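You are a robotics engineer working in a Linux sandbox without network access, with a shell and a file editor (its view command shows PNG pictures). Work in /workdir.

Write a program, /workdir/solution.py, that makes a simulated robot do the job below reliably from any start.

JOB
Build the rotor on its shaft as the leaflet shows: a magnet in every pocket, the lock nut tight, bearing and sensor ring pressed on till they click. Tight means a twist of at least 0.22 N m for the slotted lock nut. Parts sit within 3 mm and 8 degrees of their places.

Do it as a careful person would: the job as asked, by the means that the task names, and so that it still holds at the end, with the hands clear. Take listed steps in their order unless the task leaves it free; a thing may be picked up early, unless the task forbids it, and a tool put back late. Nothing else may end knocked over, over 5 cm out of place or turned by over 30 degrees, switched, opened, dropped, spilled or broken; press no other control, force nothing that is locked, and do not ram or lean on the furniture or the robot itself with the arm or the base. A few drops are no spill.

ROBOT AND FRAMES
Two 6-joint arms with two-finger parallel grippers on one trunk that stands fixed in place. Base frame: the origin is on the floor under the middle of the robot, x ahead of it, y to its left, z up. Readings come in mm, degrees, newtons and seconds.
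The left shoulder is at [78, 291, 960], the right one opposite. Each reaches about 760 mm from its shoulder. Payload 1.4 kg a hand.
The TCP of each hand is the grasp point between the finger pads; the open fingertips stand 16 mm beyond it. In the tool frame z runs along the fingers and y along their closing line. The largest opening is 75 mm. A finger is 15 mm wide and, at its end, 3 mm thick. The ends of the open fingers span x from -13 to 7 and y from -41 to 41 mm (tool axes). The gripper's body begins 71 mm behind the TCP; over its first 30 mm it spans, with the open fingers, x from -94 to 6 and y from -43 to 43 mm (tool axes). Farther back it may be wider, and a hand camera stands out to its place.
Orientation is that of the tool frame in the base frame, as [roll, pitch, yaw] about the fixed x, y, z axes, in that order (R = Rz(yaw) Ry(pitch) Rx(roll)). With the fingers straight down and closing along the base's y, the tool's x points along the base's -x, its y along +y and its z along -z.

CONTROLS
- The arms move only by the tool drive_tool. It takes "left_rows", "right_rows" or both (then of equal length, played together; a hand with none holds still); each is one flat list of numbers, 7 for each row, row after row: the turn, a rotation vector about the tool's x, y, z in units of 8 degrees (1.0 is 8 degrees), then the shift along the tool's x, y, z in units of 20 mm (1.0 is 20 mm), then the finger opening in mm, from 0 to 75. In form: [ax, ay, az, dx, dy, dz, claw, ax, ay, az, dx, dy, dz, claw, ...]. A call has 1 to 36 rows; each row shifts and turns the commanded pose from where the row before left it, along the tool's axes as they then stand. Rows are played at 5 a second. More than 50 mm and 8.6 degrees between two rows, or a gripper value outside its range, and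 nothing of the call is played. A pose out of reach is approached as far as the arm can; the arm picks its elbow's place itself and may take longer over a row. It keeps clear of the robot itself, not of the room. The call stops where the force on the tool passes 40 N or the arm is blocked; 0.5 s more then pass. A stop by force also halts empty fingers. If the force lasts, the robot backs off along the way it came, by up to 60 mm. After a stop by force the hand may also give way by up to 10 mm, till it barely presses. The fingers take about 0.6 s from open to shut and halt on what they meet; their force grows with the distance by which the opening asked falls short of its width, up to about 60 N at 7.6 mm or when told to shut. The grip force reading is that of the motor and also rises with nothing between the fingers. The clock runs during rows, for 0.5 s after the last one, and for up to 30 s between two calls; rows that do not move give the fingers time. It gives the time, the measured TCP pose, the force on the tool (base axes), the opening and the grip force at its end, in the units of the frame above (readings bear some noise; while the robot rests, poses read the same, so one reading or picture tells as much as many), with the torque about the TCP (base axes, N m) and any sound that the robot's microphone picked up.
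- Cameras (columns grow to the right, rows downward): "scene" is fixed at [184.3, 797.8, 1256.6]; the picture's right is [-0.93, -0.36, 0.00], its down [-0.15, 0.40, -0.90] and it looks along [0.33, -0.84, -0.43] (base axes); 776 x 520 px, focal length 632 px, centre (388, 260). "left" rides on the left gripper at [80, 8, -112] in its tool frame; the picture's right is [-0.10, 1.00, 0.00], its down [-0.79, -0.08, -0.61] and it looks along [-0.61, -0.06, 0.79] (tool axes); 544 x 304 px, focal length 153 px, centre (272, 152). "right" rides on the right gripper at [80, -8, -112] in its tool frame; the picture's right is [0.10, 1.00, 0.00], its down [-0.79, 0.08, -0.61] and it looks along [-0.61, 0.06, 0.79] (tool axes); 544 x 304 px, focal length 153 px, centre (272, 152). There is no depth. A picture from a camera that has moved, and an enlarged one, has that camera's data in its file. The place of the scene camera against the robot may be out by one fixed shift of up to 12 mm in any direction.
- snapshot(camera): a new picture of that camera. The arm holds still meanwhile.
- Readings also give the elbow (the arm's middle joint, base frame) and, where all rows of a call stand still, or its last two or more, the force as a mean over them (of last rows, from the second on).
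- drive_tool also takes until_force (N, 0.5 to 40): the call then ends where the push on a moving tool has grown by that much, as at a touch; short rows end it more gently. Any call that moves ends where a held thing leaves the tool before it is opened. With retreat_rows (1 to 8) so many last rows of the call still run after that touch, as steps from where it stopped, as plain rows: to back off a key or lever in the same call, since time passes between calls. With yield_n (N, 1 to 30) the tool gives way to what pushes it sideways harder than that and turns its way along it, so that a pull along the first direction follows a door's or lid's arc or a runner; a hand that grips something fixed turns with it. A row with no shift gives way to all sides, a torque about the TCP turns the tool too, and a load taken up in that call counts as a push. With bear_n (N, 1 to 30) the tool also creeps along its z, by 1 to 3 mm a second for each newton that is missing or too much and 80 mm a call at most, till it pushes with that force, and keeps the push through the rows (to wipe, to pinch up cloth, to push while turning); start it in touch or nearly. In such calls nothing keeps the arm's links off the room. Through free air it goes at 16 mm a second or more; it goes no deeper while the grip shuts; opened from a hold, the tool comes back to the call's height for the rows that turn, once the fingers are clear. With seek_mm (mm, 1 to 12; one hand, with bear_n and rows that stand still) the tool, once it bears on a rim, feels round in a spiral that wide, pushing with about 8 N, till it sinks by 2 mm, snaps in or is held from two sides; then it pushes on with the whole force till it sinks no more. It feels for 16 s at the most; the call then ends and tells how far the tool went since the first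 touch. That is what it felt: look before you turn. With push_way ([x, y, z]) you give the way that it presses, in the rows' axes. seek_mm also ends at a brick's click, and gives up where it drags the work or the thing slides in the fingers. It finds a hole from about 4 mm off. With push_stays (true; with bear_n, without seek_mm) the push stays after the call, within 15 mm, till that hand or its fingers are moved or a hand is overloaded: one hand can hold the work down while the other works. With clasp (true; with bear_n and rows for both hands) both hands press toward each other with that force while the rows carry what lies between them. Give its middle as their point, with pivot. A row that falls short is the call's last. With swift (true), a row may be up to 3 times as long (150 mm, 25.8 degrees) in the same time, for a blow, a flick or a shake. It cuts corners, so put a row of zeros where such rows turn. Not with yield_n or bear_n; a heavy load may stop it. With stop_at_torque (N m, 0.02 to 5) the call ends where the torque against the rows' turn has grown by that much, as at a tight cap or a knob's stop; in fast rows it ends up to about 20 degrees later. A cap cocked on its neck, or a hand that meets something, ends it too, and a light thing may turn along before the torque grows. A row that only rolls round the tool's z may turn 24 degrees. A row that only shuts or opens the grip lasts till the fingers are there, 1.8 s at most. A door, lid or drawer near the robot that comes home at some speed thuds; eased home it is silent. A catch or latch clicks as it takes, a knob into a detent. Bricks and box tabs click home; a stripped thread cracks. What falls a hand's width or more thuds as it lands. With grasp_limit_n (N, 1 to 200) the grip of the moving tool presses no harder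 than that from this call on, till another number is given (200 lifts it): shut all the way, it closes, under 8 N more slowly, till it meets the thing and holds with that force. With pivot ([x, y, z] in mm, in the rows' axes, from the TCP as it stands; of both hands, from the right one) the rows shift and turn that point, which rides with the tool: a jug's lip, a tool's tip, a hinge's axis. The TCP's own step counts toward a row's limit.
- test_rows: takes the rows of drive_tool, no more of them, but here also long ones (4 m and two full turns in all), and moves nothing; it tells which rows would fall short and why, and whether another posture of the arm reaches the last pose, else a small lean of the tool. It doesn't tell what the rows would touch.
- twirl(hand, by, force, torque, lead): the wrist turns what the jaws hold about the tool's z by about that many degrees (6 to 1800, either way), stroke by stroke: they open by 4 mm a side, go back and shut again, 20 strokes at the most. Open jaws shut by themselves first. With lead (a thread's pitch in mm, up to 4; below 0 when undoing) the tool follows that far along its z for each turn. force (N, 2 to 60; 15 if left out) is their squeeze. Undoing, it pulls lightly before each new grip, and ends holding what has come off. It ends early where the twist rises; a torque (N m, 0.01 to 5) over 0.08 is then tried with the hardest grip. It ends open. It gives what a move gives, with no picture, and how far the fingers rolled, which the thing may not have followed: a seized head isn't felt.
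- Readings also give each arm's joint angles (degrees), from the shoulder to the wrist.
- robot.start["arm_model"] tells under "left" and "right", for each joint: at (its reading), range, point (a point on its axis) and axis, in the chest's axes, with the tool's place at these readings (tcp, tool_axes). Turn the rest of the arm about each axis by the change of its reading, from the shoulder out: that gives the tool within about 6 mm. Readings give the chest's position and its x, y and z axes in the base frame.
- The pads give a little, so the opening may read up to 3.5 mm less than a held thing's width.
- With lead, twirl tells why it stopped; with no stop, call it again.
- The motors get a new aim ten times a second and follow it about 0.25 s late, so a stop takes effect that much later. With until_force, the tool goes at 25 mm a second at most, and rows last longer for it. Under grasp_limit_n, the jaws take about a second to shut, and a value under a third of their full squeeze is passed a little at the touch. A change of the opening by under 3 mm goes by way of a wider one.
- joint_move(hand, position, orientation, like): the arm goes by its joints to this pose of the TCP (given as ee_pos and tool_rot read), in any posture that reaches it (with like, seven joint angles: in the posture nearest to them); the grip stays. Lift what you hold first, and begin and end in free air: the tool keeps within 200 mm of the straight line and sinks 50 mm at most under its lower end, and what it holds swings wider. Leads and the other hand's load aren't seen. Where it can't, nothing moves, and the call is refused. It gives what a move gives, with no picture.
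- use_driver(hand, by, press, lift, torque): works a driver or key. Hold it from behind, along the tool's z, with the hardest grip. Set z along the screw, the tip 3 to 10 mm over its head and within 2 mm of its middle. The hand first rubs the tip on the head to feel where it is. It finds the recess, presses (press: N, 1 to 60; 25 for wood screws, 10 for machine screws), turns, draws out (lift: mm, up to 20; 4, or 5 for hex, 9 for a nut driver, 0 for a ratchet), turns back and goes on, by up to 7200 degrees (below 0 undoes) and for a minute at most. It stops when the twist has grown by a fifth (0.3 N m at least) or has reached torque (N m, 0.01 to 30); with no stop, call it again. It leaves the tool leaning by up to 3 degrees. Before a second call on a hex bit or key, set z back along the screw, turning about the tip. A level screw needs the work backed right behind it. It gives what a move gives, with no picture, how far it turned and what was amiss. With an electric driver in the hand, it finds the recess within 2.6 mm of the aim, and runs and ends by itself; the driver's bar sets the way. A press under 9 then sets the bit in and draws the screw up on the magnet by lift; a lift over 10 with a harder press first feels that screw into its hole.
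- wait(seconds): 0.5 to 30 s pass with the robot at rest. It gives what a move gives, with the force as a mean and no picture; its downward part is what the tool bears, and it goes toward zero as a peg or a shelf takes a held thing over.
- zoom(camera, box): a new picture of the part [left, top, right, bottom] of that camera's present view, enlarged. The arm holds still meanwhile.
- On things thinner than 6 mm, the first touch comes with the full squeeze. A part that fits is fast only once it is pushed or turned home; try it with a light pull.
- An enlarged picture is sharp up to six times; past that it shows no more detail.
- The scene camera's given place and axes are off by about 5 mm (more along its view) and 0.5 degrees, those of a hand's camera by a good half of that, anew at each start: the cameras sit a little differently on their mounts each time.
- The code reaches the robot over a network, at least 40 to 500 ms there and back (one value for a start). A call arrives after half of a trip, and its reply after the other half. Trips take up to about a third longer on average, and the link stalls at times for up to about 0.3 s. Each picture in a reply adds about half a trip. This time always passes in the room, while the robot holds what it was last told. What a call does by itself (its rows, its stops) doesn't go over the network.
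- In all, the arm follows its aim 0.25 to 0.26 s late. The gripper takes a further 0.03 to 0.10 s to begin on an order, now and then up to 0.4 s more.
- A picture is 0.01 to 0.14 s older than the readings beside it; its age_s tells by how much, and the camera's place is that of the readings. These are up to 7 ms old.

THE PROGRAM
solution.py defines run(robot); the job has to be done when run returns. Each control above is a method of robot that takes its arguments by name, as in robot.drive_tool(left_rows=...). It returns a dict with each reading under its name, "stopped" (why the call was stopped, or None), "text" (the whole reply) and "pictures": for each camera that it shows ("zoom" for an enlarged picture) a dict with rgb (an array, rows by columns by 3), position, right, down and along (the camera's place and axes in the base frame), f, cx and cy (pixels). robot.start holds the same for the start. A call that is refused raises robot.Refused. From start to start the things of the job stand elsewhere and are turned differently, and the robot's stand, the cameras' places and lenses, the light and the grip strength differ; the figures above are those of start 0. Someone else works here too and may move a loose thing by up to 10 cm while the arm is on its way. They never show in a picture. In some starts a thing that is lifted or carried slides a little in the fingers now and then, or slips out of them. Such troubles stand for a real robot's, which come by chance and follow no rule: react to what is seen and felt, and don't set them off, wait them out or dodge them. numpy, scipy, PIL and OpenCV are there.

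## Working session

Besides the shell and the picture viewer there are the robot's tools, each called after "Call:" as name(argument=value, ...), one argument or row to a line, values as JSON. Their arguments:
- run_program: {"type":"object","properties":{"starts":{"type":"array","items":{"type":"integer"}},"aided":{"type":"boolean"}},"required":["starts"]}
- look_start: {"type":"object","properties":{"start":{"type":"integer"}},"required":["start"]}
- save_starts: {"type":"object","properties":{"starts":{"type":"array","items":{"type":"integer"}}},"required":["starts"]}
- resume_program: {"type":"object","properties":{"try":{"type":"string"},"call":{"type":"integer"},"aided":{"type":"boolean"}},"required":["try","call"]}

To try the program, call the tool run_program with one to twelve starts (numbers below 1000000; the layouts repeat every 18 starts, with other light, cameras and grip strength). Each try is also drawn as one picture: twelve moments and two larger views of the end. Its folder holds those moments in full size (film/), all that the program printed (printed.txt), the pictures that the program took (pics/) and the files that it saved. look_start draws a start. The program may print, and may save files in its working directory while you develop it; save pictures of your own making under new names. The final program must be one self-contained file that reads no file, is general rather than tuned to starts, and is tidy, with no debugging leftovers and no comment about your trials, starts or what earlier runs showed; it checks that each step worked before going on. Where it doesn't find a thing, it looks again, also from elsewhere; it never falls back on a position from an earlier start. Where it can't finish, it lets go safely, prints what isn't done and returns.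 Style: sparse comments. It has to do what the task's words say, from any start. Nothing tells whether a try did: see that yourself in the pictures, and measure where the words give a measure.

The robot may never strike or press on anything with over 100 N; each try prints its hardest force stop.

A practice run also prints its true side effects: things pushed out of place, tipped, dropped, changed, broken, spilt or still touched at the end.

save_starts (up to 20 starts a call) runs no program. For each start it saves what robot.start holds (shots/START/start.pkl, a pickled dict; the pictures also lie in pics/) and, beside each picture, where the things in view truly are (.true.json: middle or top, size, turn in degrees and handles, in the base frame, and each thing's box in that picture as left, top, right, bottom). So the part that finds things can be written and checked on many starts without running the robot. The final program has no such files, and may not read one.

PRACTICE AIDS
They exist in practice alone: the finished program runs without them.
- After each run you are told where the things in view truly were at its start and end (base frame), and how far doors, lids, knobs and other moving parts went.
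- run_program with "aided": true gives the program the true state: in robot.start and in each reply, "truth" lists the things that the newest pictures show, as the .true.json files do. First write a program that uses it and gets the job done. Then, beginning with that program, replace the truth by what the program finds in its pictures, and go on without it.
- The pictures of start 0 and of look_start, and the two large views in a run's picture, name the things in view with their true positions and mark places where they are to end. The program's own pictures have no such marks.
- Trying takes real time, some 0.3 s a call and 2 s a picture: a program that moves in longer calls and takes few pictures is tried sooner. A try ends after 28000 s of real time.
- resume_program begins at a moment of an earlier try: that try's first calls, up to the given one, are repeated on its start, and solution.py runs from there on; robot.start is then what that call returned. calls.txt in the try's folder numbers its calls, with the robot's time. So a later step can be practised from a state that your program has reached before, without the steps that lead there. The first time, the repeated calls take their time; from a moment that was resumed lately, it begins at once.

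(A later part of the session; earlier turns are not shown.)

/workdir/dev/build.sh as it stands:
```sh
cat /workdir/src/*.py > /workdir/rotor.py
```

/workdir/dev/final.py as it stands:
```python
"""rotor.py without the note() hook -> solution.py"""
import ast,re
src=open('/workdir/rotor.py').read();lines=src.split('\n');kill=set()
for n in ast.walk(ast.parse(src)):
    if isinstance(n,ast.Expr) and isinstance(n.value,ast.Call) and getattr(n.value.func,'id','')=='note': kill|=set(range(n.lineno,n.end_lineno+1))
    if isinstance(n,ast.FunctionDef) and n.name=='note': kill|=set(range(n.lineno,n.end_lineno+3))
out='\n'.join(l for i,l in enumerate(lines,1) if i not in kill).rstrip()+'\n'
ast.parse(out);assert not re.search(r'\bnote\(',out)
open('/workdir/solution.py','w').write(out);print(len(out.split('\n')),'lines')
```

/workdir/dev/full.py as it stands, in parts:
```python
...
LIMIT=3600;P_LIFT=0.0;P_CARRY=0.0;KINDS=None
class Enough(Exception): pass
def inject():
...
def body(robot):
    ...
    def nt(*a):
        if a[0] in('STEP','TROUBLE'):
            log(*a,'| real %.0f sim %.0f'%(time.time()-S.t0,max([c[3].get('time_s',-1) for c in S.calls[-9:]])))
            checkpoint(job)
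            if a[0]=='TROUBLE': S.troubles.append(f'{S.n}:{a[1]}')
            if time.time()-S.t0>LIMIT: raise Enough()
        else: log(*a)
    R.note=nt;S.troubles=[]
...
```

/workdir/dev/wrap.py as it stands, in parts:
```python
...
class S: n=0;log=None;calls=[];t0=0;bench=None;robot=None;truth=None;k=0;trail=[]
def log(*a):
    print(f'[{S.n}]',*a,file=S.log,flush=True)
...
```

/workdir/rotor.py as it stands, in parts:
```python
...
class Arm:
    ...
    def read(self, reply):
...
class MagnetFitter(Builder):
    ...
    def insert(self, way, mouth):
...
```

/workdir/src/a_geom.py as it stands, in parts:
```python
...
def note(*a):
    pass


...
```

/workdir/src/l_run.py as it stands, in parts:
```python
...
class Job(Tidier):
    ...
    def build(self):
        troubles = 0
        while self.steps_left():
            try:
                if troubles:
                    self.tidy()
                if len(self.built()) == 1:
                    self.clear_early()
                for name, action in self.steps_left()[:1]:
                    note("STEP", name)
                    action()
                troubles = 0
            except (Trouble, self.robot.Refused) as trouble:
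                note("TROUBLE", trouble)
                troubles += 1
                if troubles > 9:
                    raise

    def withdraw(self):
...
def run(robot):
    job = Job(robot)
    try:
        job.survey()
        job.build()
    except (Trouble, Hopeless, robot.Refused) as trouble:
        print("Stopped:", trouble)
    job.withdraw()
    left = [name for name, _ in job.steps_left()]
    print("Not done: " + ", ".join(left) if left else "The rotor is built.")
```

```bash
cd /workdir; cat src/e_arm.py
```

```text
# ---------------------------------------------------------------- one arm

PLAY = np.array([0.18, 0.0, 0.0, 0.06, 0.16, 0.18])
FRICTION_LAG = np.array([0.35, 1.25, 1.1, 0.9, 0.8, 0.85])
STIFFNESS = np.array([1.4, 1.4, 1.4, 0.175, 0.175, 0.175])  # N m per degree
USUAL_SAG = np.array([0.0, 0.0, 0.2, 0.4, 0.35, 0.0])  # degrees per N m
PARK = np.array([0.0, -12.0, 100.0, 75.0, 0.0, 0.0])
FINGERS_DOWN = np.array([0.0, 10.0, 85.0, 85.0, 0.0, 0.0])
# An arm's errors: joint offsets, joint sag, a twist of the tool, a shift of the base.
ERROR_SPREAD = np.r_[0.5, 1, 1, 3, 3, 4, [0.15] * 6, [0.7] * 3, [0.25] * 3, [30] * 3]


def jacobian(side, q, point):
    """Shift (mm) and turn (degrees) of a point on the tool, in base axes, for one degree of each joint."""
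    shoulder, elbow, knuckle, wrist, M = links(side, q)
    swing = rot_z(q[0])
    axes = np.array([UP, swing[:, 1], swing[:, 1], swing[:, 1],
                     swing @ rot_y(q[1] + q[2] + q[3] - 180)[:, 0], -M[:3, 2]])
    pivots = np.array([SHOULDER[side], shoulder, elbow, knuckle, wrist, wrist])
    return np.vstack([np.radians(np.cross(axes, apply(M, point) - pivots)).T, axes.T])


def yielding(side, q, force, point=(0, 0, 0)):
    """How far the joints give way to a force on the tool."""
    return np.degrees(jacobian(side, q, point)[:3].T @ force) / 1000 / STIFFNESS


def own_weight(side, q):
    """Rough joint torques (N m) from the arm's own weight."""
    shoulder, elbow, knuckle, wrist, M = links(side, q)
    out, across = rot_z(q[0])[:, 0], rot_z(q[0])[:, 1]
    hand = apply(M, [-40, 0, -100])
    masses = [((shoulder + elbow) / 2, 1.0), ((elbow + knuckle) / 2, 1.0), ((knuckle + wrist) / 2, 0.5), (hand, 0.8)]
    pitch = [sum(m * (c - p) @ out for c, m in masses[i:]) for i, p in enumerate((shoulder, elbow, knuckle))]
    roll = -0.8 * ((hand - wrist) @ across) * math.cos(math.radians(q[1] + q[2] + q[3] - 180))
    return np.array([0, *pitch, roll, 0]) * 9.81e-3


class Arm:
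    """Tracks what was commanded, where the links truly are, and how friction makes them trail."""

    def __init__(self, robot, side):
        self.robot, self.side = robot, side
        self.errors = np.zeros(len(ERROR_SPREAD))
        self.mount = MOUNT[side]
        self.lag = {1: FRICTION_LAG.copy(), -1: FRICTION_LAG.copy()}
        self.play, self.way = np.zeros(6), np.ones(6)
        self.opening, self.weight = 75.0, 0.0
        self.held, self.grip = None, None
        self.clicked = False
        self.q, self.other = None, None
        self.read(robot.start)
        self.aim = self.q.copy()

    def read(self, reply):
        R = Rotation.from_euler("xyz", reply[self.side + "_tool_rot"], degrees=True).as_matrix()
        q = inverse(self.side, frame(reply[self.side + "_ee_pos"], R))
        if q is not None:
            if self.q is not None:
                self.play = np.clip(self.play + q - self.q, -PLAY, PLAY)
            self.q = q
        self.width = reply[self.side + "_gripper_width"]
        self.angles = [float(a) for a in reply[self.side + "_joint angles"]]
        self.torque = reply[self.side + "_ft_torque"][2]
        self.clicked |= any(word in str(reply.get("heard")) for word in ("snap", "click"))
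        return reply

    @property
    def joints(self):
        return self.q - self.play

    def bend(self, q, errors):
        return errors[:6] + (USUAL_SAG + errors[6:12]) * own_weight(self.side, q)

    def pose_at(self, q, errors=None):
        errors = self.errors if errors is None else errors
        return frame(errors[18:]) @ forward(self.side, q + self.bend(q, errors)) @ twist(errors[12:18])

    @property
    def pose(self):
        return self.pose_at(self.joints)

    @property
    def facing(self):
        return headed(self.grip)

    def solve(self, M):
        true = inverse(self.side, frame(-self.errors[18:]) @ M @ inv(twist(self.errors[12:18])))
        if true is None:
            return None
        return true - self.bend(true - self.bend(true, self.errors), self.errors)

    def hinges(self):
        return np.array(links(self.side, self.joints + self.bend(self.joints, self.errors))[:4]) + self.errors[18:]

    def blockers(self):
        """The hand and the links, as they hide things from another camera."""
        shapes = [(HandShape(self.width, 4), self.pose)]
        for a, b in itertools.pairwise(self.hinges()):
            R = Rotation.align_vectors([b - a], [UP])[0].as_matrix()
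            shapes.append((Cylinder(48, -35, norm(b - a) + 35), frame(a, R)))
        return shapes

    def sag(self, q):
        return yielding(self.side, q, -UP * self.weight)

    def rows(self, a, b):
        step = untwist(inv(forward(self.side, a)) @ forward(self.side, b))
        if norm(step[:3]) < 49 and norm(step[3:]) < 8.5:
            return [[*(step[3:] / 8), *(step[:3] / 20)]]
        return self.rows(a, (a + b) / 2) + self.rows((a + b) / 2, b)

    def send(self, aims, openings=None, **options):
        """Commands these joint angles, one row each."""
        openings = [self.opening] * len(aims) if openings is None else openings
        aims = [self.aim, *np.clip(aims, Q_MIN - [0, 0, 2, 0, 0, 0], Q_MAX)]
        rows = [[*row, opening] for a, b, opening in zip(aims, aims[1:], openings) for row in self.rows(a, b)]
        for i in range(0, len(rows), 36):
            flat = [float(x) for row in rows[i:i + 36] for x in row]
            reply = self.read(self.robot.drive_tool(**{self.side + "_rows": flat}, **options))
            self.aim, self.opening = aims[-1], flat[-1]
            stopped = reply["stopped"] or "out of reach" in reply["text"]
            if stopped:
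                self.other.read(reply)
                for arm in (self, self.other):
                    arm.aim = arm.q - arm.sag(arm.q)
            if self.held and (self.width < 0.8 or "left the tool" in reply["text"]):
                part = self.unload()
                part.lose()
                raise Trouble(f"a {part.kind} slipped out of the {self.side} hand")
            if stopped:
                raise Stopped(f"the {self.side} arm was stopped")

    def unload(self):
        part, part.pose = self.held, self.pose @ self.grip
        self.held, self.weight = None, 0.0
        return part

    def drag(self, q):
        """The shoulder's friction grows with its load."""
        return np.array([1, 0.24 + 0.12 * abs(own_weight(self.side, q)[1]), 1, 1, 1, 1])

    def rest(self):
        """The command under which friction holds the arm where it is, with no push."""
        return self.q + (self.lag[1] - self.lag[-1]) / 2 * self.drag(self.q) - self.sag(self.q)

    def lead(self, path, moving=True):
        """Commands that make the links follow a path of joint angles in spite of friction and play."""
        aims, last = [], self.joints
        slack = self.aim - self.q + self.sag(self.q)
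        way, stirred = self.way.copy(), np.zeros(6, bool)
        for q in path:
            go = (abs(q - last) > 0.02) & moving
            way, last, stirred = np.where(go, np.sign(q - last), way), np.where(go, q, last), stirred | go
            lag = np.where(way > 0, self.lag[1], self.lag[-1]) * self.drag(q)
            lag = np.where(abs(q - self.joints) < 0.5, np.maximum(lag, way * slack), lag)
            aims.append(np.where(stirred, q + way * (PLAY + lag) - self.sag(q), self.rest()))
        self.way = way
        return aims

    def follow(self, path, speed=40.0, moving=True, learn=True, ease=0.8, opening=None):
        """Moves through these joint angles, easing in and out; speed is in mm per row. A new opening is taken halfway."""
        path = np.vstack([self.joints, path])
        poses = [forward(self.side, q) for q in path]
        steps = [untwist(inv(a) @ b) for a, b in itertools.pairwise(poses)]
        marks = np.cumsum([0] + [max(norm(s[:3]) / speed, norm(s[3:]) / 7.5, 1e-6) for s in steps])
        n = math.ceil((1 + ease / 2) * marks[-1]) + 1
        t = np.arange(1, n + 1) / n
        t = ((1 - ease) * t + ease * t * t * (3 - 2 * t)) * marks[-1]
        before = self.q
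        aims = self.lead(np.array([np.interp(t, marks, column) for column in path.T]).T, moving)
        openings = None if opening is None else [self.opening] * (n // 2 - 1) + [float(opening)] * (n - n // 2 + 3)
        self.send(aims + aims[-1:] * 2, openings)
        if learn:
            trail = (self.aim - self.q + self.sag(self.q)) * self.way / self.drag(self.q)
            for j in np.flatnonzero((self.q - before) * self.way > 0.25):
                lag = self.lag[self.way[j]]
                lag[j] += 0.3 * np.clip(trail[j] - lag[j], -0.5, 0.5)

    def line(self, goal):
        """Joint angles along the straight way from here to this pose."""
        start = self.pose
        step = untwist(inv(start) @ goal)
        n = max(1, math.ceil(norm(step[:3]) / 6), math.ceil(norm(step[3:]) / 4))
        path = [self.solve(between(start, goal, k / n)) for k in range(1, n + 1)]
        if min(map(margin, path)) < 0:
            raise Trouble("a pose is out of reach")
        return path

    def move(self, goal, speed=15.0, learn=True):
        self.follow(self.line(goal), speed, learn=learn)

    def rise(self, by):
        """Goes straight up, or as nearly so as the arm can."""
        try:
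            self.move(raised(self.pose, by))
        except Trouble:
            self.follow([self.joints - np.eye(6)[1] * self.drift(np.zeros(3))[1] * by], 15)

    def step_for(self, point, shift, turn=0.0, moving=(1, 3, 4, 5)):
        """The change of the joints that shifts a point on the tool; the elbow and the swing are left alone."""
        if norm(shift[:2]) > 16 or abs(shift[2]) > 22:
            raise Trouble(f"the {self.side} hand is far off its aim")
        J = jacobian(self.side, self.joints, point)
        weight = np.array([1, 1, 1 if 1 in moving else 0.1, 0.03, 0.03, 0.5])
        step = np.zeros(6)
        step[list(moving)] = np.linalg.lstsq(J[:, moving] * weight[:, None], np.r_[shift, 0, 0, turn] * weight, None)[0]
        return step

    def drift(self, point):
        """How a point on the tool moves as the shoulder alone lowers it by 1 mm."""
        way = np.cross(rot_z(self.q[0])[:, 1], apply(self.pose, point) - self.hinges()[0])
        return way / -way[2], math.degrees(1 / -way[2])

    def lower(self, point, by):
        shoulder = np.eye(6)[1]
        self.follow([self.joints + shoulder * self.drift(point)[1] * by], 3, shoulder > 0, learn=False)

    def trim(self, point, miss, turn=0.0):
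        """A small correction of a point on the tool: by the wrist, and by the shoulder for the height."""
        step = self.step_for(point, miss, turn, (1, 3, 4, 5) if abs(miss[2]) > 1 else (3, 4, 5))
        self.follow([self.joints + step], moving=abs(step) > [0, 0, 0, 0.025, 0.035, 0.15], learn=False)

    def press(self, point, force):
        """Bears straight down on a point with this force, then eases off."""
        push = yielding(self.side, self.q, -UP * force, point)
        with contextlib.suppress(Stopped):
            self.send([self.rest() + push * k for k in np.linspace(0.1, 1.2, 12).clip(max=1)])
        self.ease()

    def ease(self):
        self.send(np.linspace(self.aim, self.rest(), 5)[1:])

    def jump(self, q):
        """An absolute command. Rows add up with small errors; after this the command is known again."""
        M = forward(self.side, q)
        angles = Rotation.from_matrix(M[:3, :3]).as_euler("xyz", degrees=True)
        self.read(self.robot.joint_move(hand=self.side, position=M[:3, 3].tolist(), orientation=angles.tolist(), like=self.angles))
        self.aim = np.array(q, float)

    def settle(self):
        self.read(self.robot.wait(seconds=0.8))

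    def fingers(self, opening, limit=None):
        options = {} if limit is None else {"grasp_limit_n": limit}
        self.send([self.aim] * 3, [float(opening)] * 3, **options)
```

```bash
cd /workdir; cat dev/ed.py; grep -n "class Trouble" -A14 src/a_geom.py; python3 - <<'E'
import sys;sys.path.insert(0,'dev')
s=open('src/l_run.py').read()
s=s.replace("""            except (Trouble, self.robot.Refused) as trouble:
                note("TROUBLE", trouble)
                troubles += 1
                if troubles > 9:
                    raise
""","""            except Exception as trouble:
                note("TROUBLE", trouble)
                troubles += 1
                if troubles > 9 or isinstance(trouble, Hopeless):
                    raise
""")
s=s.replace("""        except (Trouble, self.robot.Refused) as trouble:
            print("While withdrawing:", trouble)""","""        except Exception as trouble:
            print("While withdrawing:", trouble)""")
s=s.replace("""    except (Trouble, Hopeless, robot.Refused) as trouble:
        print("Stopped:", trouble)""","""    except Exception as trouble:
        print("Stopped:", trouble)""")
open('src/l_run.py','w').write(s)
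s=open('dev/full.py').read()
s=s.replace("class Enough(Exception)","class Enough(BaseException)")
s=s.replace("            if a[0]=='TROUBLE': S.troubles.append(f'{S.n}:{a[1]}')","            if a[0]=='TROUBLE':\n                S.troubles.append(f'{S.n}:{a[1]}')\n                if not isinstance(a[1],(Trouble,Hopeless)): log('CRASH',traceback.format_exc());print('CRASH',repr(a[1])[:80])")
open('dev/full.py','w').write(s)
E
sh dev/build.sh; python3 dev/final.py; python3 -c "import solution"; head -40 solution.py
```

```text
def sub(f,a,b,c=1):
    f='/workdir/'+f;s=open(f).read();assert a in s,(f,a);open(f,'w').write(s.replace(a,b,c))
def cut(f,a,b,new):
    f='/workdir/'+f;s=open(f).read();i=s.index(a);j=s.index(b,i) if b else len(s);open(f,'w').write(s[:i]+new+s[j:])
25:class Trouble(Exception):
26-    """A step did not work out."""
27-
28-
29-class Hopeless(Exception):
30-    """The job cannot be finished."""
31-
32-
33-class Stopped(Trouble):
34-    """The robot ended a move early."""
35-
36-
37-# ---------------------------------------------------------------- geometry
38-
39-def rot_x(a):
2407 lines
"""Builds the rotor on its shaft: disc, stack, magnets, stack, magnets, disc, nut, bearing, ring.

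Lengths are in mm, angles in degrees. Parts are located by fitting their edges in the pictures.
"""
import collections
import contextlib
import itertools
import math

import cv2
import numpy as np
from numpy.linalg import inv, norm
from scipy.optimize import least_squares, linear_sum_assignment
from scipy.spatial import ConvexHull, cKDTree
from scipy.spatial.transform import Rotation

TABLE = 740.0
UP = np.array([0.0, 0.0, 1.0])


class Trouble(Exception):
    """A step did not work out."""


class Hopeless(Exception):
    """The job cannot be finished."""


class Stopped(Trouble):
    """The robot ended a move early."""


# ---------------------------------------------------------------- geometry

def rot_x(a):
    c, s = math.cos(math.radians(a)), math.sin(math.radians(a))
    return np.array([[1, 0, 0], [0, c, -s], [0, s, c]])


def rot_y(a):
```

Call:
run_program(
  starts=[101,104,111,116],
)

```text
start 101: the program ran to its end; ended at 1301 s after 683 calls; force stops 0; side effects: none; picture: runs/048_start101/film.png
truly, at the start (base frame, mm): balance disc middle [393.0, 431.0, 744.0], turned 40.0 degrees; lamination stack middle [385.0, 83.0, 753.0], turned -45.0 degrees; magnet blank middle [473.0, 285.0, 756.0], turned -32.0 degrees; magnet blank middle [448.0, 244.0, 756.0], turned -32.0 degrees; magnet blank middle [423.0, 204.0, 756.0], turned -32.0 degrees; lamination stack middle [518.0, -38.0, 753.0], turned -32.0 degrees; magnet blank middle [372.0, -71.0, 756.0], turned -4.0 degrees; magnet blank middle [369.0, -118.0, 756.0], turned -4.0 degrees; magnet blank middle [366.0, -166.0, 756.0], turned -4.0 degrees; magnet blank middle [420.0, -74.0, 756.0], turned -4.0 degrees; magnet blank middle [417.0, -122.0, 756.0], turned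 -4.0 degrees; magnet blank middle [413.0, -170.0, 756.0], turned -4.0 degrees; balance disc middle [499.0, -308.0, 744.0], turned 35.0 degrees; slotted lock nut middle [281.0, -111.0, 745.0], turned -5.0 degrees; rotor bearing middle [318.0, 385.0, 745.0], turned 0.0 degrees; sensor ring middle [374.0, -262.0, 745.0], turned -159.0 degrees
truly, at the end (base frame, mm): balance disc middle [480.0, 100.0, 795.0], turned -90.0 degrees; lamination stack middle [480.0, 100.0, 812.0], turned -91.0 degrees; magnet blank middle [490.0, 81.0, 813.0], turned -61.0 degrees; magnet blank middle [501.0, 99.0, 813.0], turned -1.0 degrees; magnet blank middle [502.0, 100.0, 839.0], turned -1.0 degrees; magnet blank middle [491.0, 81.0, 839.0], turned -61.0 degrees; magnet blank middle [459.0, 101.0, 813.0], turned -2.0 degrees; magnet blank middle [470.0, 119.0, 813.0], turned -61.0 degrees; lamination stack middle [480.0, 100.0, 838.0], turned -91.0 degrees; balance disc middle [480.0, 100.0, 855.0], turned -91.0 degrees; slotted lock nut middle [480.0, 100.0, 864.0], turned 27.0 degrees; rotor bearing middle [480.0, 100.0, 877.0], turned -49.0 degrees; sensor ring middle [480.0, 100.0, 889.0], turned -128.0 degrees; magnet holder middle [393.0, -119.0, 746.0], turned -94.0 degrees; rotor shaft middle [480.0, 100.0, 824.0], turned -91.0 degrees; magnet holder middle [428.0, 257.0, 746.0], turned -121.0 degrees
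The rotor is built.

start 104: the program ran to its end; ended at 1618 s after 771 calls; force stops 0; side effects: none; picture: runs/048_start104/film.png
truly, at the start (base frame, mm): balance disc middle [403.0, 111.0, 744.0], turned 147.0 degrees; lamination stack middle [458.0, 556.0, 753.0], turned 75.0 degrees; magnet blank middle [479.0, 401.0, 756.0], turned -21.0 degrees; magnet blank middle [462.0, 357.0, 756.0], turned -21.0 degrees; magnet blank middle [445.0, 312.0, 756.0], turned -21.0 degrees; magnet blank middle [524.0, 384.0, 756.0], turned -21.0 degrees; magnet blank middle [507.0, 340.0, 756.0], turned -21.0 degrees; magnet blank middle [490.0, 295.0, 756.0], turned -21.0 degrees; lamination stack middle [335.0, 275.0, 753.0], turned 90.0 degrees; magnet blank middle [401.0, -59.0, 756.0], turned 35.0 degrees; magnet blank middle [429.0, -98.0, 756.0], turned 35.0 degrees; magnet blank middle [456.0, -138.0, 756.0], turned 35.0 degrees; magnet blank middle [441.0, -32.0, 756.0], turned 35.0 degrees; magnet blank middle [468.0, -71.0, 756.0], turned 35.0 degrees; magnet blank middle [495.0, -110.0, 756.0], turned 35.0 degrees; balance disc middle [590.0, 1.0, 744.0], turned 123.0 degrees
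truly, at the end (base frame, mm): balance disc middle [530.0, 150.0, 795.0], turned -91.0 degrees; lamination stack middle [530.0, 150.0, 838.0], turned -90.0 degrees; magnet blank middle [552.0, 150.0, 813.0], turned 1.0 degrees; magnet blank middle [541.0, 131.0, 813.0], turned -60.0 degrees; magnet blank middle [551.0, 150.0, 839.0], turned 0.0 degrees; magnet blank middle [509.0, 150.0, 839.0], turned 0.0 degrees; magnet blank middle [520.0, 169.0, 813.0], turned -60.0 degrees; magnet blank middle [509.0, 150.0, 813.0], turned 0.0 degrees; lamination stack middle [530.0, 150.0, 812.0], turned -90.0 degrees; balance disc middle [530.0, 150.0, 855.0], turned -90.0 degrees; slotted lock nut middle [530.0, 150.0, 864.0], turned -152.0 degrees; rotor bearing middle [530.0, 150.0, 877.0], turned -56.0 degrees; sensor ring middle [530.0, 150.0, 889.0], turned -140.0 degrees; rotor shaft middle [530.0, 150.0, 824.0], turned -91.0 degrees; magnet holder middle [483.0, 348.0, 746.0], turned -111.0 degrees; magnet holder middle [448.0, -83.0, 746.0], turned -56.0 degrees
The rotor is built.

start 111: the program ran to its end; ended at 1573 s after 666 calls; force stops 0; side effects: none; picture: runs/048_start111/film.png
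truly, at the start (base frame, mm): balance disc middle [495.0, 206.0, 744.0], turned -170.0 degrees; lamination stack middle [411.0, 492.0, 753.0], turned 11.0 degrees; magnet blank middle [293.0, 264.0, 756.0], turned 37.0 degrees; magnet blank middle [322.0, 226.0, 756.0], turned 37.0 degrees; magnet blank middle [350.0, 187.0, 756.0], turned 37.0 degrees; magnet blank middle [332.0, 293.0, 756.0], turned 37.0 degrees; magnet blank middle [360.0, 254.0, 756.0], turned 37.0 degrees; magnet blank middle [389.0, 216.0, 756.0], turned 37.0 degrees; lamination stack middle [469.0, -241.0, 753.0], turned -106.0 degrees; magnet blank middle [404.0, -57.0, 756.0], turned -16.0 degrees; magnet blank middle [391.0, -103.0, 756.0], turned -16.0 degrees; magnet blank middle [378.0, -149.0, 756.0], turned -16.0 degrees; magnet blank middle [450.0, -70.0, 756.0], turned -16.0 degrees; magnet blank middle [437.0, -116.0, 756.0], turned -16.0 degrees; magnet blank middle [424.0, -162.0, 756.0], turned -16.0 degrees; balance disc middle [360.0, 43.0, 744.0], turned 133.0 degrees
truly, at the end (base frame, mm): balance disc middle [480.0, 100.0, 795.0], turned -90.0 degrees; lamination stack middle [480.0, 100.0, 812.0], turned -90.0 degrees; magnet blank middle [491.0, 119.0, 813.0], turned 60.0 degrees; magnet blank middle [470.0, 81.0, 839.0], turned 60.0 degrees; magnet blank middle [502.0, 100.0, 839.0], turned 0.0 degrees; magnet blank middle [491.0, 118.0, 839.0], turned 60.0 degrees; magnet blank middle [469.0, 81.0, 813.0], turned 60.0 degrees; lamination stack middle [480.0, 100.0, 838.0], turned -90.0 degrees; balance disc middle [480.0, 100.0, 855.0], turned -91.0 degrees; slotted lock nut middle [480.0, 100.0, 864.0], turned -134.0 degrees; rotor bearing middle [480.0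, 100.0, 877.0], turned 35.0 degrees; sensor ring middle [480.0, 100.0, 889.0], turned 7.0 degrees; magnet holder middle [414.0, -107.0, 746.0], turned -106.0 degrees; rotor shaft middle [480.0, 100.0, 824.0], turned -90.0 degrees; magnet holder middle [341.0, 240.0, 746.0], turned -53.0 degrees
The rotor is built.

start 116: the program ran to its end; ended at 1337 s after 670 calls; force stops 0; side effects: none; picture: runs/048_start116/film.png
truly, at the start (base frame, mm): balance disc middle [622.0, 121.0, 744.0], turned -147.0 degrees; lamination stack middle [294.0, -123.0, 753.0], turned 156.0 degrees; magnet blank middle [351.0, 215.0, 756.0], turned 6.0 degrees; magnet blank middle [356.0, 167.0, 756.0], turned 6.0 degrees; magnet blank middle [361.0, 119.0, 756.0], turned 6.0 degrees; magnet blank middle [399.0, 220.0, 756.0], turned 6.0 degrees; magnet blank middle [404.0, 172.0, 756.0], turned 6.0 degrees; magnet blank middle [409.0, 124.0, 756.0], turned 6.0 degrees; lamination stack middle [384.0, 18.0, 753.0], turned -105.0 degrees; magnet blank middle [382.0, -199.0, 756.0], turned 15.0 degrees; magnet blank middle [395.0, -246.0, 756.0], turned 15.0 degrees; magnet blank middle [407.0, -292.0, 756.0], turned 15.0 degrees; magnet blank middle [428.0, -186.0, 756.0], turned 15.0 degrees; magnet blank middle [441.0, -233.0, 756.0], turned 15.0 degrees; magnet blank middle [454.0, -279.0, 756.0], turned 15.0 degrees; balance disc middle [463.0, -458.0, 744.0], turned -33.0 degrees
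truly, at the end (base frame, mm): balance disc middle [480.0, 0.0, 795.0], turned -91.0 degrees; lamination stack middle [480.0, 0.0, 838.0], turned -91.0 degrees; magnet blank middle [490.0, -18.0, 813.0], turned -61.0 degrees; magnet blank middle [469.0, 19.0, 839.0], turned -61.0 degrees; magnet blank middle [469.0, 19.0, 813.0], turned -61.0 degrees; magnet blank middle [502.0, 0.0, 839.0], turned -1.0 degrees; lamination stack middle [480.0, 0.0, 812.0], turned -91.0 degrees; balance disc middle [480.0, 0.0, 855.0], turned -89.0 degrees; slotted lock nut middle [480.0, 0.0, 864.0], turned -63.0 degrees; rotor bearing middle [480.0, 0.0, 877.0], turned -143.0 degrees; sensor ring middle [480.0, 0.0, 889.0], turned 179.0 degrees; magnet holder middle [379.0, 168.0, 746.0], turned -84.0 degrees; rotor shaft middle [480.0, 0.0, 824.0], turned -91.0 degrees; magnet holder middle [417.0, -239.0, 746.0], turned -75.0 degrees
The rotor is built.
```

View /workdir/runs/048_start104/film.png

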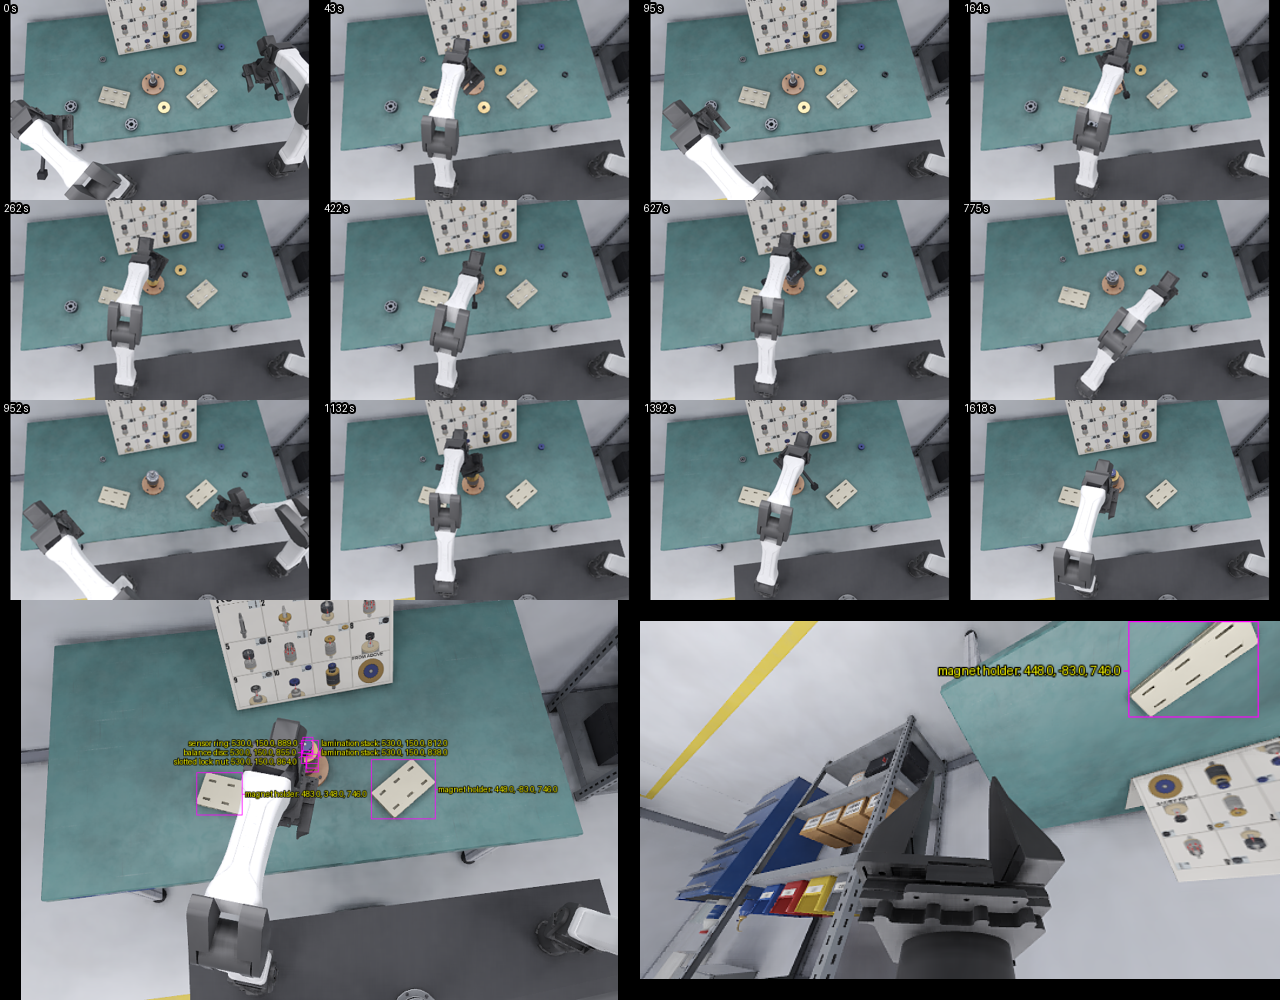

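```bash
cd /workdir; cp solution.py v/fallback_048.py; cat src/b_shapes.py
```

```text
# ---------------------------------------------------------------- shapes
# An edge sample is a point, its direction and its shade: +1 if the side on the left
# (seen from the eye) is the darker one, -1 if it is the lighter one, 0 if that is open.

def circle(r, z, shade=0, centre=(0, 0), step=3.0, gaps=()):
    n = max(10, int(2 * math.pi * r / step))
    a = (np.arange(n) + 0.5) * 360 / n
    for middle, half in gaps:
        a = a[abs(wrap(a - middle)) > half]
    c, s, one = np.cos(np.radians(a)), np.sin(np.radians(a)), np.ones(len(a))
    return np.c_[centre[0] + r * c, centre[1] + r * s, z * one, -s, c, 0 * one, shade * one]


def line(a, b, shade=0, step=2.5, trim=0.8):
    a, b = np.array(a, float), np.array(b, float)
    length = norm(b - a)
    n = max(2, int(length / step))
    t = np.linspace(trim, length - trim, n)[:, None]
    d = (b - a) / length
    return np.c_[a + t * d, np.tile(d, (n, 1)), np.full(n, shade)]


def outline(points, z, shade=0, step=2.5, trim=0.8, closed=True):
    ends = list(points[1:]) + list(points[:1] if closed else [])
    return np.vstack([line((*a, z), (*b, z), shade, step, trim) for a, b in zip(points, ends)])


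def rectangle(x0, x1, y0, y1):
    return [(x0, y0), (x1, y0), (x1, y1), (x0, y1)]


def moved(M, edges):
    return np.c_[apply(M, edges[:, :3]), edges[:, 3:6] @ M[:3, :3].T, edges[:, 6]]


class Cylinder:
    def __init__(self, r, z0, z1, centre=(0, 0)):
        self.r, self.z0, self.z1, self.centre = r, z0, z1, np.array(centre, float)

    def sides(self, eye, step=2.5):
        d = eye[:2] - self.centre
        if norm(d) <= self.r + 1:
            return np.zeros((0, 7))
        a, b = math.atan2(d[1], d[0]), math.acos(self.r / norm(d))
        spots = [self.centre + self.r * np.array([math.cos(a + s * b), math.sin(a + s * b)]) for s in (1, -1)]
        return np.vstack([line((*p, self.z0), (*p, self.z1), step=step) for p in spots])

    def hides(self, eye, P, grow):
        d, o = P - eye, eye[:2] - self.centre
        a, b = (d[:, :2] ** 2).sum(1) + 1e-9, d[:, :2] @ o
        disc = b * b - a * (o @ o - (self.r + grow) ** 2)
        root = np.sqrt(np.maximum(disc, 0))
        dz = np.where(abs(d[:, 2]) < 1e-9, 1e-9, d[:, 2])
        t0, t1 = (self.z0 - grow - eye[2]) / dz, (self.z1 + grow - eye[2]) / dz
        enter = np.maximum((-b - root) / a, np.minimum(t0, t1))
        leave = np.minimum((-b + root) / a, np.maximum(t0, t1))
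        return (disc > 0) & (np.maximum(enter, 0) < np.minimum(leave, 1))

    def points(self):
        levels = np.linspace(self.z0, self.z1, max(2, int((self.z1 - self.z0) / 4) + 1))
        step = min(4.0, self.r / 4 + 0.6)
        rings = [circle(self.r, z, centre=self.centre, step=step) for z in levels]
        rings += [circle(r, self.z1, centre=self.centre, step=5) for r in np.arange(self.r - 5, 1, -6)]
        return np.vstack(rings)[:, :3]


class Hull:
    def __init__(self, corners):
        self.corners = np.array(corners, float)
        self.planes = np.unique(ConvexHull(self.corners).equations.round(5), axis=0)

    def distance(self, P):
        return (P @ self.planes[:, :3].T + self.planes[:, 3]).max(1)

    def hides(self, eye, P, grow):
        start = self.planes[:, :3] @ eye + self.planes[:, 3] - grow
        rate = (P - eye) @ self.planes[:, :3].T
        rate[abs(rate) < 1e-9] = 1e-9
        t = -start / rate
        return np.where(rate < 0, t, 0).max(1).clip(0) < np.where(rate > 0, t, 1).min(1).clip(max=1)


class Box(Hull):
    def __init__(self, xs, ys, zs):
        super().__init__(lattice(xs, ys, zs))
        self.spans = xs, ys, zs

    def points(self):
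        step = max(2.5, norm(np.ptp(self.corners, axis=0)) / 30)
        axes = [np.linspace(a, b, max(2, int((b - a) / step) + 1)) for a, b in self.spans]
        P = lattice(*axes)
        return P[self.distance(P) > -1e-3]


class Shape:
    def __init__(self, edges, solids, round_solids=(), symmetry=0):
        self.fixed, self.solids, self.round_solids = np.vstack(edges), list(solids), list(round_solids)
        self.symmetry = symmetry
        self._cloud = None

    def edges(self, eye):
        E = np.vstack([self.fixed] + [c.sides(eye) for c in self.round_solids])
        return E[~self.hides(eye, E[:, :3], -0.12)]

    def hides(self, eye, P, grow):
        hidden = np.zeros(len(P), bool)
        for solid in self.solids:
            hidden |= solid.hides(eye, P, grow)
        return hidden

    def cloud(self):
        if self._cloud is None:
            self._cloud = np.vstack([s.points() for s in self.solids])
        return self._cloud


def round_part(radius, height, edges, symmetry, gaps=(), step=3.0, chamfer=0.0):
    body = Cylinder(radius, chamfer, height - chamfer)
    rims = [circle(radius, z, gaps=gaps, step=step) for z in (body.z0, body.z1)]
    shape = Shape(rims + edges, [body], [body], symmetry)
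    shape.radius, shape.height = radius, height
    return shape


def keyed_bore(z):
    slot = [(8.8, -2.37), (11.75, -2.37), (11.75, 2.37), (8.8, 2.37)]
    return [circle(9.1, z, 1, step=2, gaps=[(0, 19)]), outline(slot, z, 1, 0.7, 0.5, closed=False)]


def pocket_rims(z):
    rim = outline(rectangle(18.76, 24.21, -8.72, 8.72), z, 1, 1.8)
    return [moved(upright(0, 0, 0, a), rim) for a in POCKET_ANGLES]


def nut_slots():
    slot = outline([(14.8, 2), (12.6, 2), (12.6, -2), (14.8, -2)], 11, 0, 0.8, 0.5, closed=False)
    flanks = [line((14.85, y, 0), (14.85, y, 11), step=2) for y in (-2, 2)]
    return [moved(upright(0, 0, 0, a), np.vstack([slot] + flanks)) for a in range(0, 360, 90)]


def make_magnet():
    x, y, z = MAGNET_SIZE / [2, 2, 1]
    corners = rectangle(-x, x, -y, y)
    edges = [outline(corners, h, 0, 0.9, 1.0) for h in (0, z)] + [line((*c, 0), (*c, z), 0, 1.0, 1.0) for c in corners]
    shape = Shape(edges, [Box((-x, x), (-y, y), (0, z))], symmetry=180)
    shape.height = z
    return shape


def make_tray(slots):
    rim = outline(rectangle(-42, 42, -70.05, 70.05), TRAY_HEIGHT, -1, 2.5, 6.0)
    edges = [moved(M, outline(rectangle(-3.05, 3.05, -9.1, 9.1), TRAY_HEIGHT - M[2, 3], 1, 2.0)) for M in slots]
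    shape = Shape([rim] + edges, [Box((-42, 42), (-70, 70), (0, TRAY_HEIGHT))], symmetry=180)
    shape.radius, shape.height = 60.0, TRAY_HEIGHT
    return shape


def make_fixture():
    """The bolted base with the shaft; its x points along the key."""
    base, boss, collar = Cylinder(56, 0, 14), Cylinder(21.7, 14, 38), Cylinder(14, 46, 50)
    shaft = [Cylinder(8.7, 38, 116), Cylinder(7.5, 116, 131), Cylinder(5.8, 131, 142), Cylinder(4.35, 142, 154)]
    bolts = [Cylinder(3.9, 14, 17.7, rot_z(a)[:2, 0] * 44) for a in range(45, 360, 90)]
    edges = [circle(56, 14, step=4), circle(56, 0, step=6), circle(21.7, 14), circle(14, 46), circle(4.35, 154, step=1.5)]
    edges += [circle(b.r, z, centre=b.centre, step=1.5) for b in bolts for z in (b.z0, b.z1)]
    key = Box((8, 11.3), (-2, 2), (50, 113))
    shape = Shape(edges, [base, boss, collar, key] + shaft + bolts, [base, boss] + shaft, 90)
    shape.radius, shape.height = 56.0, 14.0
    return shape


POCKET_ANGLES = range(30, 360, 60)
POCKET_RADIUS = 21.48
MAGNET_SIZE = np.array([4.6, 16.6, 24.0])
MAGNET_MIDDLE = UP * 12
LYING = [frame(R=R) for R in (rot_y(90), rot_x(90), np.eye(3))]  # with its x, y or z upright
TRAY_HEIGHT = 11.8
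TRAY_SLOTS = [frame((x, y, 4)) for x in (-24, 24) for y in (-48, 0, 48)]
TRAY_BORDER = outline(rectangle(-39.5, 39.5, -67.5, 67.5), TRAY_HEIGHT, trim=4)[:, :3]
SHAFT_TOP = 154.0
FIXTURE = make_fixture()
SHAPES = {
    "disc": round_part(29, 8, keyed_bore(8), 360),
    "stack": round_part(29, 26, keyed_bore(26) + pocket_rims(26), 360),
    "nut": round_part(15, 11, [circle(8.2, 11, 1, step=1.5)] + nut_slots(), 90,
                      [(a, 10) for a in range(0, 360, 90)], 1.5),
    "bearing": round_part(16, 10, [circle(r, 9.3, shade, step=2) for r, shade in ((12.95, 1), (8.85, -1), (6, 1))], 0,
                          step=2, chamfer=0.7),
    "ring": round_part(17, 10, [circle(4.5, 10, 1, step=0.8)], 0, step=1.5),
    "magnet": make_magnet(),
    "tray": make_tray([]),
}
SLOTTED_TRAY = make_tray(TRAY_SLOTS)

FINGER_EDGE, FINGER_TIP = 6.5, 16.0
FINGER_PROFILE = [(16.0, 2.82), (-11.26, 7.62), (-35.0, 17.45), (-58.0, 26.0)]


def finger_hulls(sign):
    def section(z, thick):
        back = -5.85 - 0.88 * (FINGER_TIP - z)
        return [(x, sign * d, z) for x, d in ((FINGER_EDGE, 0), (FINGER_EDGE, thick), (back, 0), (back, 3.0 + thick / 4))]
    return [Hull(section(*a) + section(*b)) for a, b in zip(FINGER_PROFILE, FINGER_PROFILE[1:])]


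FINGERS = {sign: finger_hulls(sign) for sign in (-1, 1)}
CAMERA_BLOCK = apply(frame((80, 0, -111.3), rot_y(-37.5)), Box((-11, 11), (-21, 21), (-24, 0)).corners)
HAND_BODY = [Box((-94, 10), (-48, 48), (-101, -58)), Box((-76, -12), (-34, 34), (-200, -101)),
             Box((-12, 80), (-14, 14), (-128, -114)), Hull(CAMERA_BLOCK)]
MOUNT = {"left": frame((80, 8, -111.3), rot((-28.47, -31.37, 91.78))),
         "right": frame((80, -8, -111.3), rot((-30.56, -27.75, 81.12)))}


STAND_FRONT, STAND_TOP = 162.0, 842.0


def room_to_stand(M):
    """Room between the hand's camera and the robot's own stand and arm bases."""
    P = apply(M, CAMERA_BLOCK)
    d = P[:, [0, 2]] - [STAND_FRONT, STAND_TOP]
    to_base = min(norm(P.mean(0)[:2] - s[:2]) for s in SHOULDER.values()) - 140
    return min((norm(d.clip(0), axis=1) + d.max(1).clip(max=0)).min() - 8, to_base)


class HandShape:
    def __init__(self, width, boxes=2):
        self.width, self.boxes = width, boxes
        self.pieces = [(h, np.array([0, s * width / 2, 0])) for s in (-1, 1) for h in FINGERS[s]]
        self.body = [(h, np.zeros(3)) for h in HAND_BODY]

    def edges(self, eye):
        lines = []
        for s in (-1, 1):
            ridge = [(FINGER_EDGE, s * (self.width / 2 + d), z) for z, d in FINGER_PROFILE[:3]]
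            inner = s * (self.width / 2 + 0.07)
            lines += [line(a, b, step=1.5) for a, b in zip(ridge, ridge[1:])]
            lines.append(line((FINGER_EDGE, inner, FINGER_TIP), ridge[0], step=0.4, trim=0.6))
            if self.width > 50:
                heel = (-5.85, inner, FINGER_TIP)
                lines.append(line((FINGER_EDGE, inner, FINGER_TIP), heel, step=1.2, trim=2.5))
                lines.append(line(heel, (-32.25, s * (self.width / 2 + 1), -14), step=2, trim=3))
        return np.vstack(lines)

    def hides(self, eye, P, grow):
        hidden = np.zeros(len(P), bool)
        for hull, shift in self.pieces + self.body[:self.boxes]:
            hidden |= hull.hides(eye - shift, P - shift, grow)
        return hidden

    def corners(self):
        return np.vstack([h.corners + shift for h, shift in self.pieces + self.body])
```

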